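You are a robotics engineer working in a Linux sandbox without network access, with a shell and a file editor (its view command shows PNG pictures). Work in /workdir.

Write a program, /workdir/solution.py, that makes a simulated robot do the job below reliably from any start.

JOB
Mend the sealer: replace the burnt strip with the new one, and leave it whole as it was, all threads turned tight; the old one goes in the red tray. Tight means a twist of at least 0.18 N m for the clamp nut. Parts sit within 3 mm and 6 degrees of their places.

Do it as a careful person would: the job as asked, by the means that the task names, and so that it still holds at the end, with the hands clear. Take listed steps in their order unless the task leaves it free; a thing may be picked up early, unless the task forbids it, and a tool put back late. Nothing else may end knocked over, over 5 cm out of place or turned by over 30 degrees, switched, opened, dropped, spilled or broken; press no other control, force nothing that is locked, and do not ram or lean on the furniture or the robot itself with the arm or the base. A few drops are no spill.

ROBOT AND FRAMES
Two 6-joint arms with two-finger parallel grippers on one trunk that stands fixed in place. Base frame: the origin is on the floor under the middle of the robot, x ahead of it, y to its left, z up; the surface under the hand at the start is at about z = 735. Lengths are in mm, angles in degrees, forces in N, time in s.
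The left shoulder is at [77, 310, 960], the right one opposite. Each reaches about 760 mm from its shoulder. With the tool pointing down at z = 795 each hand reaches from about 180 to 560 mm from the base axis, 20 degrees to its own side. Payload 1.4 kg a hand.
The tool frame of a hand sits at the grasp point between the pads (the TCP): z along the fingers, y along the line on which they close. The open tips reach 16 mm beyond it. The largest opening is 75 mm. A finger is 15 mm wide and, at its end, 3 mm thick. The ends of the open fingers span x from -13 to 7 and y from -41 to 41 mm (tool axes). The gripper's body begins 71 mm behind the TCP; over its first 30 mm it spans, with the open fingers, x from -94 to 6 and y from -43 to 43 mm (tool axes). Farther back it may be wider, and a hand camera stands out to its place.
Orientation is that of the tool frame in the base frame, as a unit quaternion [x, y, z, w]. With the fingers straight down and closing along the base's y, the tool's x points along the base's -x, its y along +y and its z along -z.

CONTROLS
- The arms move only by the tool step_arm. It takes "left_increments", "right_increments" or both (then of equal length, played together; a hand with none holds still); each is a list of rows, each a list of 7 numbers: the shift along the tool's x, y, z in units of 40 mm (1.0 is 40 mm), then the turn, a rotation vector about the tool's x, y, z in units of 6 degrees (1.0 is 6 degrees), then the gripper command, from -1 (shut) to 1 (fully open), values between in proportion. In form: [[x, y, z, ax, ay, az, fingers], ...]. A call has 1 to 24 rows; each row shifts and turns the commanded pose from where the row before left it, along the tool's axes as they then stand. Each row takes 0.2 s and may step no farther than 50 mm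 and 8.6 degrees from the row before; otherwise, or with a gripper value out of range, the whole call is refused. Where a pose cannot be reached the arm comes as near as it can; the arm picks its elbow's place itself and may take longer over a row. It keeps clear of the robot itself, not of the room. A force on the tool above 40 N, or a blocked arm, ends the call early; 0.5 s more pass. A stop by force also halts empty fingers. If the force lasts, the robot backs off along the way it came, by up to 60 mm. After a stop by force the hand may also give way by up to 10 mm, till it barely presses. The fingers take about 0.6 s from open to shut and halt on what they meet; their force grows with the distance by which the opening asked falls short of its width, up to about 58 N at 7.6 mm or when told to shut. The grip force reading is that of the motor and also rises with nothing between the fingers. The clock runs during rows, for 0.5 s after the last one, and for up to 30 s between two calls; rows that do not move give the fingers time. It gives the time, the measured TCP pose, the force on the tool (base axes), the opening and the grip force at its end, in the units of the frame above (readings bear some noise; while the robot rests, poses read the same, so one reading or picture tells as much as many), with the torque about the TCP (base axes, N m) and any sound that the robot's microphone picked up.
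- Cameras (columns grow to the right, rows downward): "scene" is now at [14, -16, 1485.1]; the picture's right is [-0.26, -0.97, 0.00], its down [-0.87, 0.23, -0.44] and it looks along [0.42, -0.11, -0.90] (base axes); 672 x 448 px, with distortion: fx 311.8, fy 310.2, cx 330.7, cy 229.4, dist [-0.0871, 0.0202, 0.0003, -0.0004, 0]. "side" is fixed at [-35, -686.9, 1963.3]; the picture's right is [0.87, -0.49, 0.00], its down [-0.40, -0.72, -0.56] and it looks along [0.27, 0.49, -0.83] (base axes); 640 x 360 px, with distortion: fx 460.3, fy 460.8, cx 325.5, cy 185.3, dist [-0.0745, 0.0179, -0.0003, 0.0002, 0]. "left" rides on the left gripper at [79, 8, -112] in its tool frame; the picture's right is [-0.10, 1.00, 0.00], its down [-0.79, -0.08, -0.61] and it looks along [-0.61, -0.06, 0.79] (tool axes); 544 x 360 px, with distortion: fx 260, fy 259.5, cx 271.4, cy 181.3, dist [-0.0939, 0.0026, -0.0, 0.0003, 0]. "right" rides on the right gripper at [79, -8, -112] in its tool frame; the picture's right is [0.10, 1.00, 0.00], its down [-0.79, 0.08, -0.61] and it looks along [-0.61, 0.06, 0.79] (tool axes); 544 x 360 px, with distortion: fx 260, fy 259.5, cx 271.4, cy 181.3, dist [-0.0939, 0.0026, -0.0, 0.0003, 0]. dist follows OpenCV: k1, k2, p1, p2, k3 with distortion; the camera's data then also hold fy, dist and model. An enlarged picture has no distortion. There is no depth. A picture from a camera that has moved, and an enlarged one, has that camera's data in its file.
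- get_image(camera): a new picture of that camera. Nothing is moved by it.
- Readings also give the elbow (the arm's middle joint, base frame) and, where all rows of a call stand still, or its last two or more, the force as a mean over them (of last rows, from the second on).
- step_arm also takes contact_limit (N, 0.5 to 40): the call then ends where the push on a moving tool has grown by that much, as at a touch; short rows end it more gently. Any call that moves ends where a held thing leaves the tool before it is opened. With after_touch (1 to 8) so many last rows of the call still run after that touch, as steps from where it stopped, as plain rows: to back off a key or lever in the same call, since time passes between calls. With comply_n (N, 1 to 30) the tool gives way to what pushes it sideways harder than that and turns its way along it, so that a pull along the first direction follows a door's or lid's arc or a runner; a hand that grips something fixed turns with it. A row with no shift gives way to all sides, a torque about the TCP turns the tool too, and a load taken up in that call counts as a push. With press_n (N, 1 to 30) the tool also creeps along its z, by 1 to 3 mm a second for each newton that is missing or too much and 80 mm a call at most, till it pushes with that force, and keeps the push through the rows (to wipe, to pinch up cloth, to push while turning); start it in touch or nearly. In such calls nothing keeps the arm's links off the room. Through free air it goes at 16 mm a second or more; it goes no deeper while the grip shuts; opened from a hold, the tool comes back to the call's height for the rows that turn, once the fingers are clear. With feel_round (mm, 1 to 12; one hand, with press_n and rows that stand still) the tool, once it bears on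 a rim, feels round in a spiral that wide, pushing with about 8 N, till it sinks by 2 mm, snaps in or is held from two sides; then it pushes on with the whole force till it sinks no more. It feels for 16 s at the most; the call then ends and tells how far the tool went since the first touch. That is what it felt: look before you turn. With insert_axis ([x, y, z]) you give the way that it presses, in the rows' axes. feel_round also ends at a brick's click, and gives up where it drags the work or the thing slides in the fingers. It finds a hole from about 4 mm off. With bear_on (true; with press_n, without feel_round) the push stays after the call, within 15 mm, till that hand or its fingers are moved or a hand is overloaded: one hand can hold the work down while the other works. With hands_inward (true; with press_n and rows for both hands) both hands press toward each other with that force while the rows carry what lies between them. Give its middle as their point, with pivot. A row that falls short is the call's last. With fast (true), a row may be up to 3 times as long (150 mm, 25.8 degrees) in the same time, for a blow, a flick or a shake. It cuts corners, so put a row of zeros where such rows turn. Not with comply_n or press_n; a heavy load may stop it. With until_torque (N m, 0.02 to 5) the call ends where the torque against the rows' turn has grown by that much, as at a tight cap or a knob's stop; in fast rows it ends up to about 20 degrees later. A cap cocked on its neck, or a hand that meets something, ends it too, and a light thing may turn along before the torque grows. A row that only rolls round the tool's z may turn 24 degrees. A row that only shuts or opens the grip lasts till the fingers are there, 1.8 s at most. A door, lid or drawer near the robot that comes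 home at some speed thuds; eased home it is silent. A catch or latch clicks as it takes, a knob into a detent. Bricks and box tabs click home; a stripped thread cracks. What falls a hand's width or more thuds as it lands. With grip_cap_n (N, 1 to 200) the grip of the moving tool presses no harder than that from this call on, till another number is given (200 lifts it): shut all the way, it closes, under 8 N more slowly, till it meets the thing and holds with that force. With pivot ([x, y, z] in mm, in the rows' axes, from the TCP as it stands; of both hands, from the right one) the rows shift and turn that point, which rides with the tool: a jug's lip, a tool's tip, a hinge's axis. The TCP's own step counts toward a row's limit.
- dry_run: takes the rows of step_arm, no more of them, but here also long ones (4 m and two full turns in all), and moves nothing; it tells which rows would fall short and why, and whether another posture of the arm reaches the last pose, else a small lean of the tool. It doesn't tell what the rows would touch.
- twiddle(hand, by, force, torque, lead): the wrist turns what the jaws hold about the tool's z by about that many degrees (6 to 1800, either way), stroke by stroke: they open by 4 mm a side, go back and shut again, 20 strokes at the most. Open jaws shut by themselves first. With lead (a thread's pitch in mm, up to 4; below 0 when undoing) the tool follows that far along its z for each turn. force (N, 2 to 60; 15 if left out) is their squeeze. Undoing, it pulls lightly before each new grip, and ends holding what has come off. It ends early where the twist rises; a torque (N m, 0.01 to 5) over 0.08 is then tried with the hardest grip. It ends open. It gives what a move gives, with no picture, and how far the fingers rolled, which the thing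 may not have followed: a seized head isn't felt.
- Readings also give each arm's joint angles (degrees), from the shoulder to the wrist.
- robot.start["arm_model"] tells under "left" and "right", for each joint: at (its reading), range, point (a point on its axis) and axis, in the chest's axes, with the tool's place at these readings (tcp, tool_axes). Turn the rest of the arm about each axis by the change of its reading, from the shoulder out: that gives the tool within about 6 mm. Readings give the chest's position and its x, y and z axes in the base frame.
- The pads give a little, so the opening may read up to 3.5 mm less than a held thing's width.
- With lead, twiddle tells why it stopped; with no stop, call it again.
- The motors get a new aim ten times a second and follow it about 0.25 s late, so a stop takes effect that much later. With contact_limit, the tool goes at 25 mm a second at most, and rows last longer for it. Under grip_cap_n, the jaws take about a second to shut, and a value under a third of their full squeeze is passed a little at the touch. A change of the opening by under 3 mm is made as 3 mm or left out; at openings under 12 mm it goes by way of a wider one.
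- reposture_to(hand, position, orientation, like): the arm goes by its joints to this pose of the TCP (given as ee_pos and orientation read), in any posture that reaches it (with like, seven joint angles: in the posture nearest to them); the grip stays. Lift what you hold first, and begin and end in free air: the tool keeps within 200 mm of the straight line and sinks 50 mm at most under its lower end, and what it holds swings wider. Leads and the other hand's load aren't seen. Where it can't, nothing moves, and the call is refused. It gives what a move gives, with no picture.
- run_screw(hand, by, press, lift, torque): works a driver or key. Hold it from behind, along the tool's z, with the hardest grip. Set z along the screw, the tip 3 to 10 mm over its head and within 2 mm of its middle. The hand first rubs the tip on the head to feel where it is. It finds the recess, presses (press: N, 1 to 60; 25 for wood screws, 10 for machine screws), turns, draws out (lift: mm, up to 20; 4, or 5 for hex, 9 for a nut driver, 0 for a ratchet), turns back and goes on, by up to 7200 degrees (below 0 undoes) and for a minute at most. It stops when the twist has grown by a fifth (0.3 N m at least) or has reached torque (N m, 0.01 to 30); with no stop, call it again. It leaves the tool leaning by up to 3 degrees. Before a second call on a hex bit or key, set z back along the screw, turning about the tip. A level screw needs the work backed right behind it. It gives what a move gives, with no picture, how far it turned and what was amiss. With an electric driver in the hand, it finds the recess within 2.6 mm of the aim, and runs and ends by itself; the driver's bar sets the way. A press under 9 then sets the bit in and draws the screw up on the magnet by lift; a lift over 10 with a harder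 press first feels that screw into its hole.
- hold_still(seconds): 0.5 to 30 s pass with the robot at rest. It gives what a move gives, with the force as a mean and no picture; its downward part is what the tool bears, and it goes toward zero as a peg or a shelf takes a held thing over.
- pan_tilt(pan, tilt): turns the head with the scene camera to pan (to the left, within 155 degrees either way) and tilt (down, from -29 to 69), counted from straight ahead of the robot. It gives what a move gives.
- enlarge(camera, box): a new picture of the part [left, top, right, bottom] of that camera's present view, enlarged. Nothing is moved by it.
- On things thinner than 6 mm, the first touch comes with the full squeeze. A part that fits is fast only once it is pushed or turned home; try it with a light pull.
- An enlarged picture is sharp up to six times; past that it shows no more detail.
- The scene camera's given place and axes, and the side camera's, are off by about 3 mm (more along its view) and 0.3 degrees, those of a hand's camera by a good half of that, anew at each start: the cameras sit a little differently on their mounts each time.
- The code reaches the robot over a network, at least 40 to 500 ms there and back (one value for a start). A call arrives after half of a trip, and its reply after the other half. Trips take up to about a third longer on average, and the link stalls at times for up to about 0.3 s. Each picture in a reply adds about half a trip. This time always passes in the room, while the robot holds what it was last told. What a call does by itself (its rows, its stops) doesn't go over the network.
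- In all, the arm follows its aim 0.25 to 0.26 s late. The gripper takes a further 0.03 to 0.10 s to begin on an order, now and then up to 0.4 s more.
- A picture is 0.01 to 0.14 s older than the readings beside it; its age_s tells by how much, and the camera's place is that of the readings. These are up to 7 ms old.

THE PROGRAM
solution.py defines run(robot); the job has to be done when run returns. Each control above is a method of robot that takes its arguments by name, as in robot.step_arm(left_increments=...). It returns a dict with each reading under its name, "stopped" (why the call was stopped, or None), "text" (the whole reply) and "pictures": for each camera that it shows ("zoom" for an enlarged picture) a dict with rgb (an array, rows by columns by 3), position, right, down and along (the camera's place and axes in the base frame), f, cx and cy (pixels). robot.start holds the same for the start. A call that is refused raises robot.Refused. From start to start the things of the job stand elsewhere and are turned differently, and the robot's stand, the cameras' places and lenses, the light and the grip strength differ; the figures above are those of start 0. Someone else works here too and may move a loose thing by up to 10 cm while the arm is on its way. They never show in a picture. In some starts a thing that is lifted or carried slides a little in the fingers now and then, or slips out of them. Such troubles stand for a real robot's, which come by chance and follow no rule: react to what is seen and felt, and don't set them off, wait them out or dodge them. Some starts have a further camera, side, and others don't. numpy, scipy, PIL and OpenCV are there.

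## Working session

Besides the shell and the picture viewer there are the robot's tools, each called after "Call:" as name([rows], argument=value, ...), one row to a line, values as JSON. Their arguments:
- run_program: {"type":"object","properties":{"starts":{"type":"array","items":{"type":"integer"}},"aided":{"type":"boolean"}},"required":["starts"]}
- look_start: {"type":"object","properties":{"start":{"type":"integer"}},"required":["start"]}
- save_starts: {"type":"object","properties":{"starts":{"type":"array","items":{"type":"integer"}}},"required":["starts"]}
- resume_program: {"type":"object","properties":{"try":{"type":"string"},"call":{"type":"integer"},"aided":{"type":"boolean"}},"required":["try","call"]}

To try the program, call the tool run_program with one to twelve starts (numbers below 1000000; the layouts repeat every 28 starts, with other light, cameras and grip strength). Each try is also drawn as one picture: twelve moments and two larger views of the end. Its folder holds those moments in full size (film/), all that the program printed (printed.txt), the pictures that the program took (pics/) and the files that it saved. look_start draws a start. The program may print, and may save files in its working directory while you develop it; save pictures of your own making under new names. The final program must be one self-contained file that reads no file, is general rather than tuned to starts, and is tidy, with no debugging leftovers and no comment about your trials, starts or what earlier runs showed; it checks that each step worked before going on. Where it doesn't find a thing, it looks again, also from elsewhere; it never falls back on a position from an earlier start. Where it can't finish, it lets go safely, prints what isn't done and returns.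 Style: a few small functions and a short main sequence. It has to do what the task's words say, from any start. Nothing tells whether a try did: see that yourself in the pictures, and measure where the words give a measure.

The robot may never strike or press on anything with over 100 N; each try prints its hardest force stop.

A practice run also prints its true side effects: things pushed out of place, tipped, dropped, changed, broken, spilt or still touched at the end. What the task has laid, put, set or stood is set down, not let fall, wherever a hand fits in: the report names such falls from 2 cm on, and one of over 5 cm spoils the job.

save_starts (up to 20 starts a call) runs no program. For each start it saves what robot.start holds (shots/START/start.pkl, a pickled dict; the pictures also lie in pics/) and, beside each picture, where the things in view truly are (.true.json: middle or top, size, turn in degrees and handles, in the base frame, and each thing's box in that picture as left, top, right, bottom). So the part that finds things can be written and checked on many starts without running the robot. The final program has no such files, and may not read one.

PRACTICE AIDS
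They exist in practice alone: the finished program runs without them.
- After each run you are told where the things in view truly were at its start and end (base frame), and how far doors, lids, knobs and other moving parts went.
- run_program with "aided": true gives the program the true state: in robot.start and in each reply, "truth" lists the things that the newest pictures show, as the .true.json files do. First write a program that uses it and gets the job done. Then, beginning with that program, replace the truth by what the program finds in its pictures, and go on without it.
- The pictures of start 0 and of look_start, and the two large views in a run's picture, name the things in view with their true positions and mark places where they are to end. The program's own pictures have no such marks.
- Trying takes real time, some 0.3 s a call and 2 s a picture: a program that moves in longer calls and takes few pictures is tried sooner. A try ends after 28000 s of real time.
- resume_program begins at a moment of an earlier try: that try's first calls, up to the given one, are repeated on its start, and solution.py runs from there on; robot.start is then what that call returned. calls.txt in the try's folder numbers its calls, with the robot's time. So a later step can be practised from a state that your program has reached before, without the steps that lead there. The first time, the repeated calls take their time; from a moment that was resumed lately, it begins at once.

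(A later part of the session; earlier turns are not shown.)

View /workdir/tmp/z4092.png

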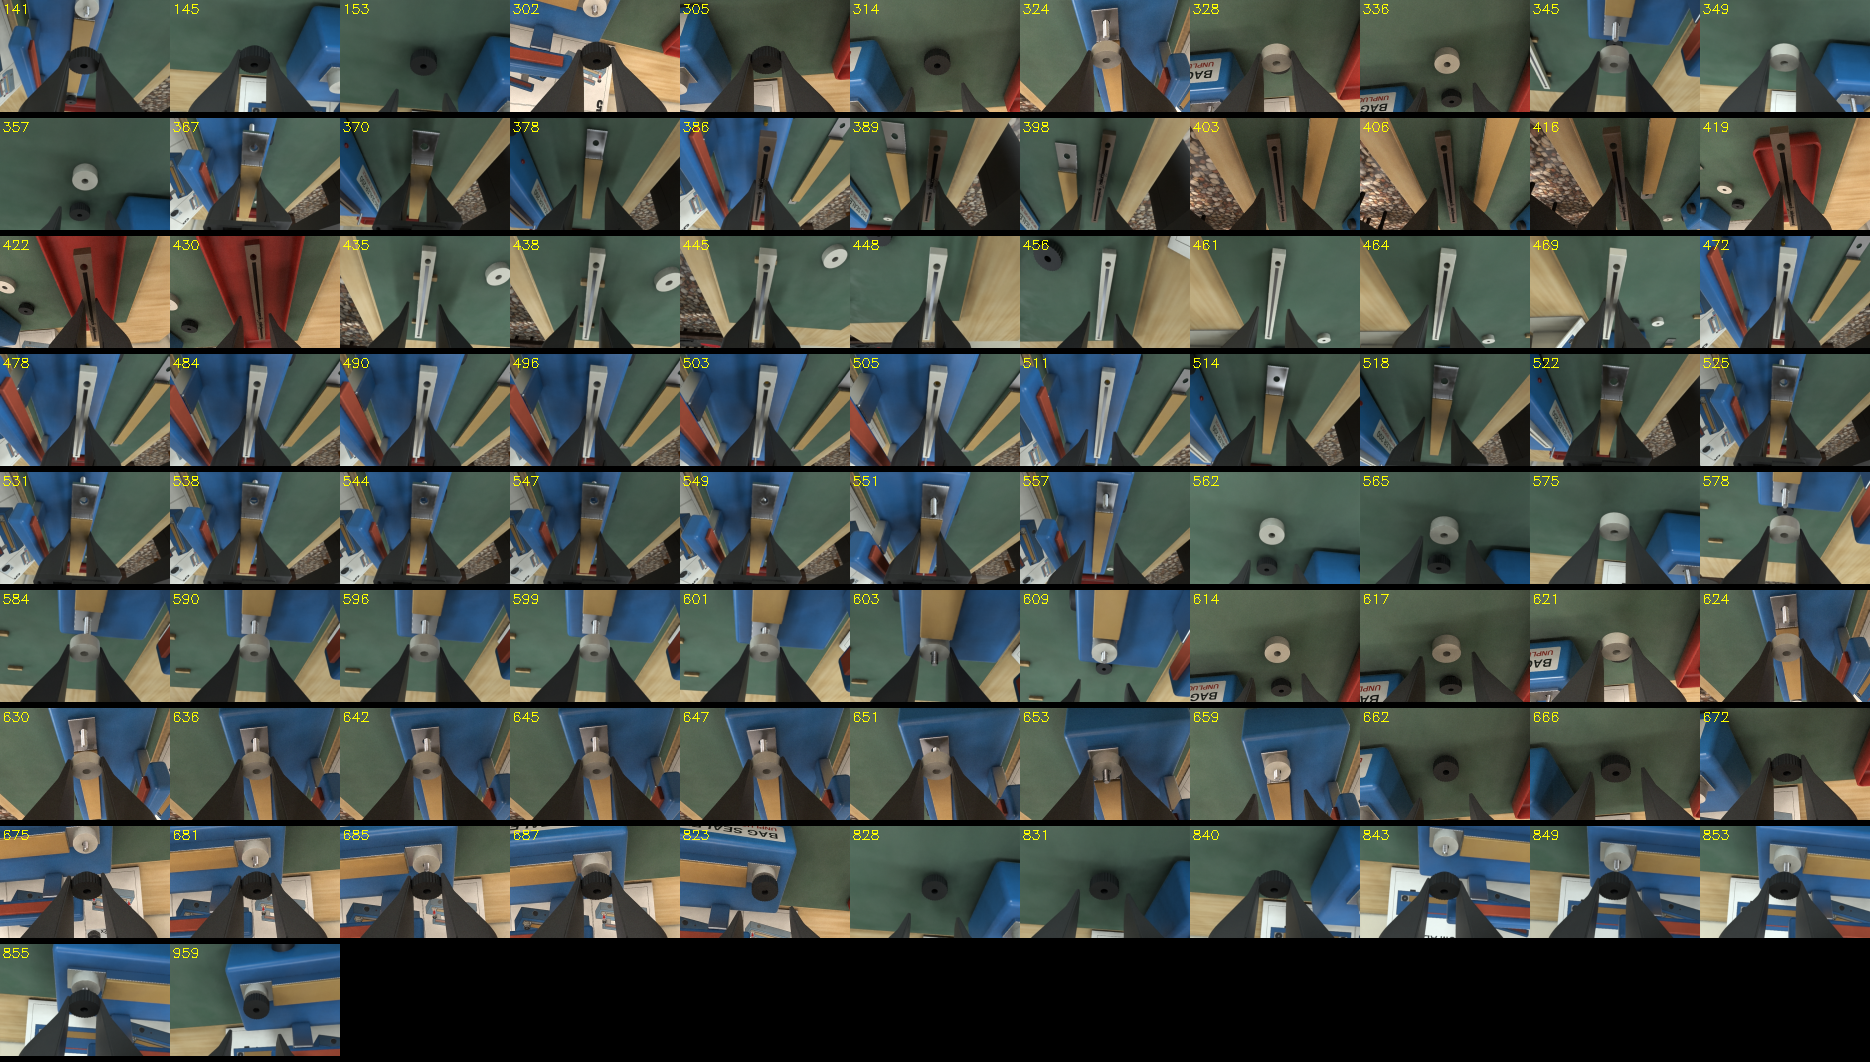

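View /workdir/tmp/z4122.png

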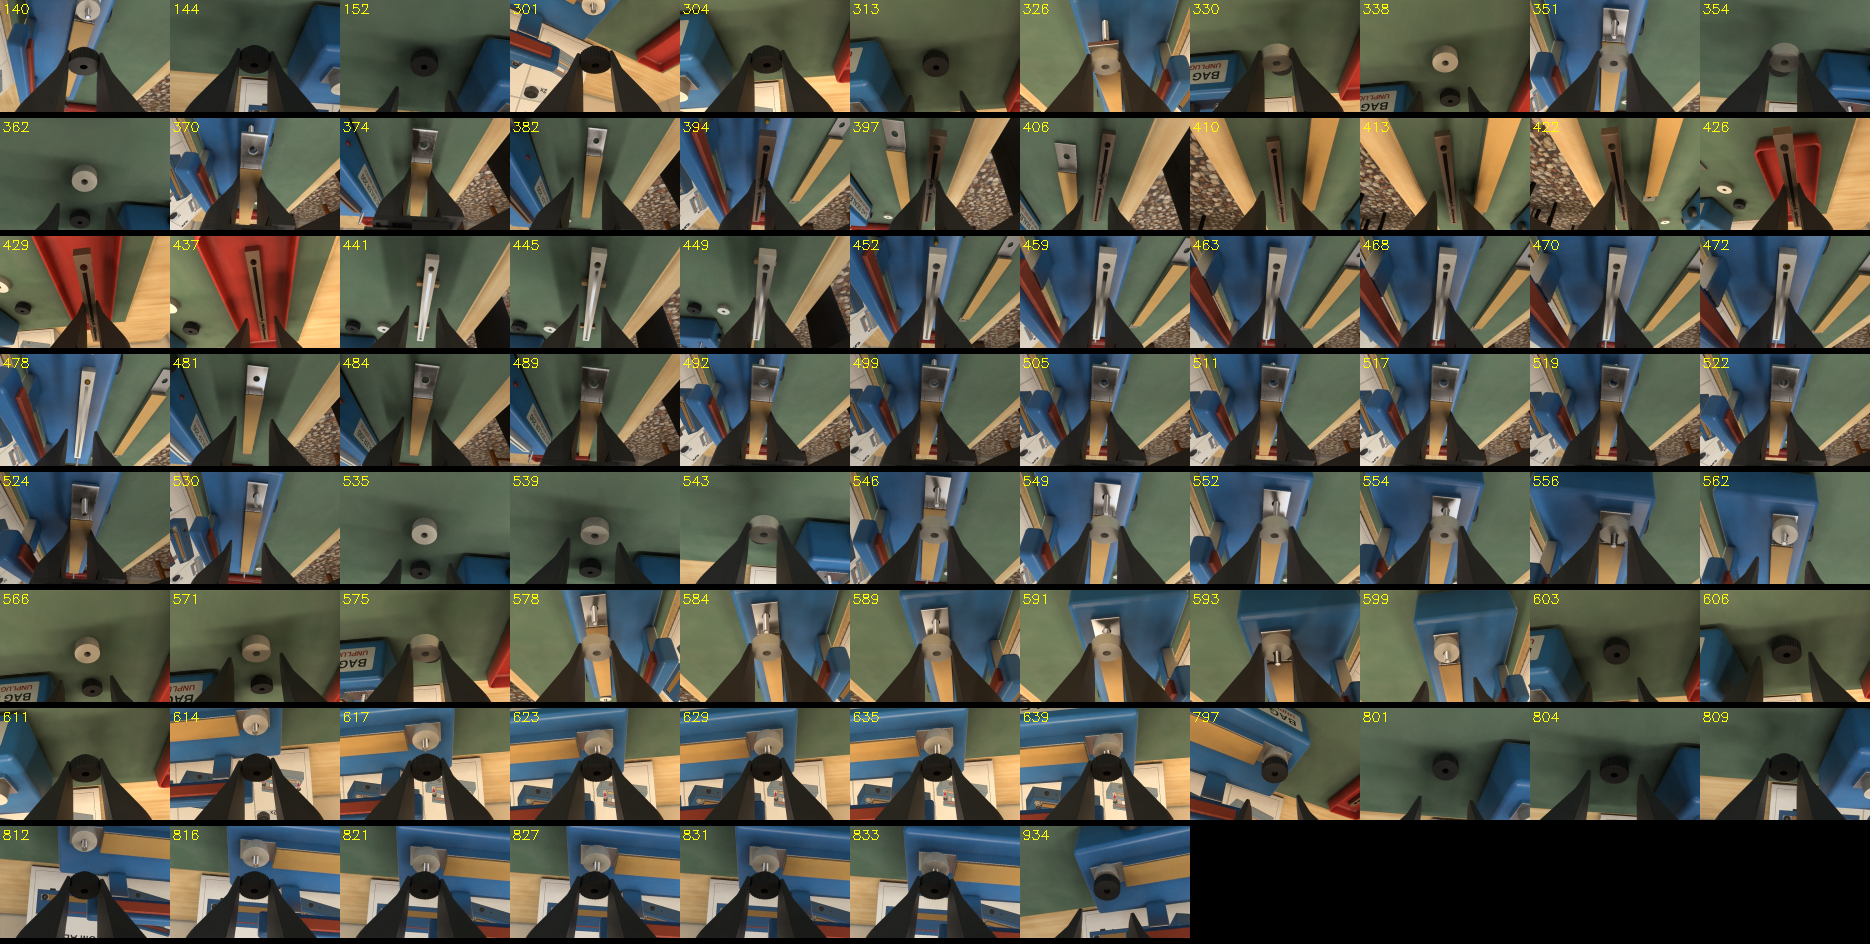

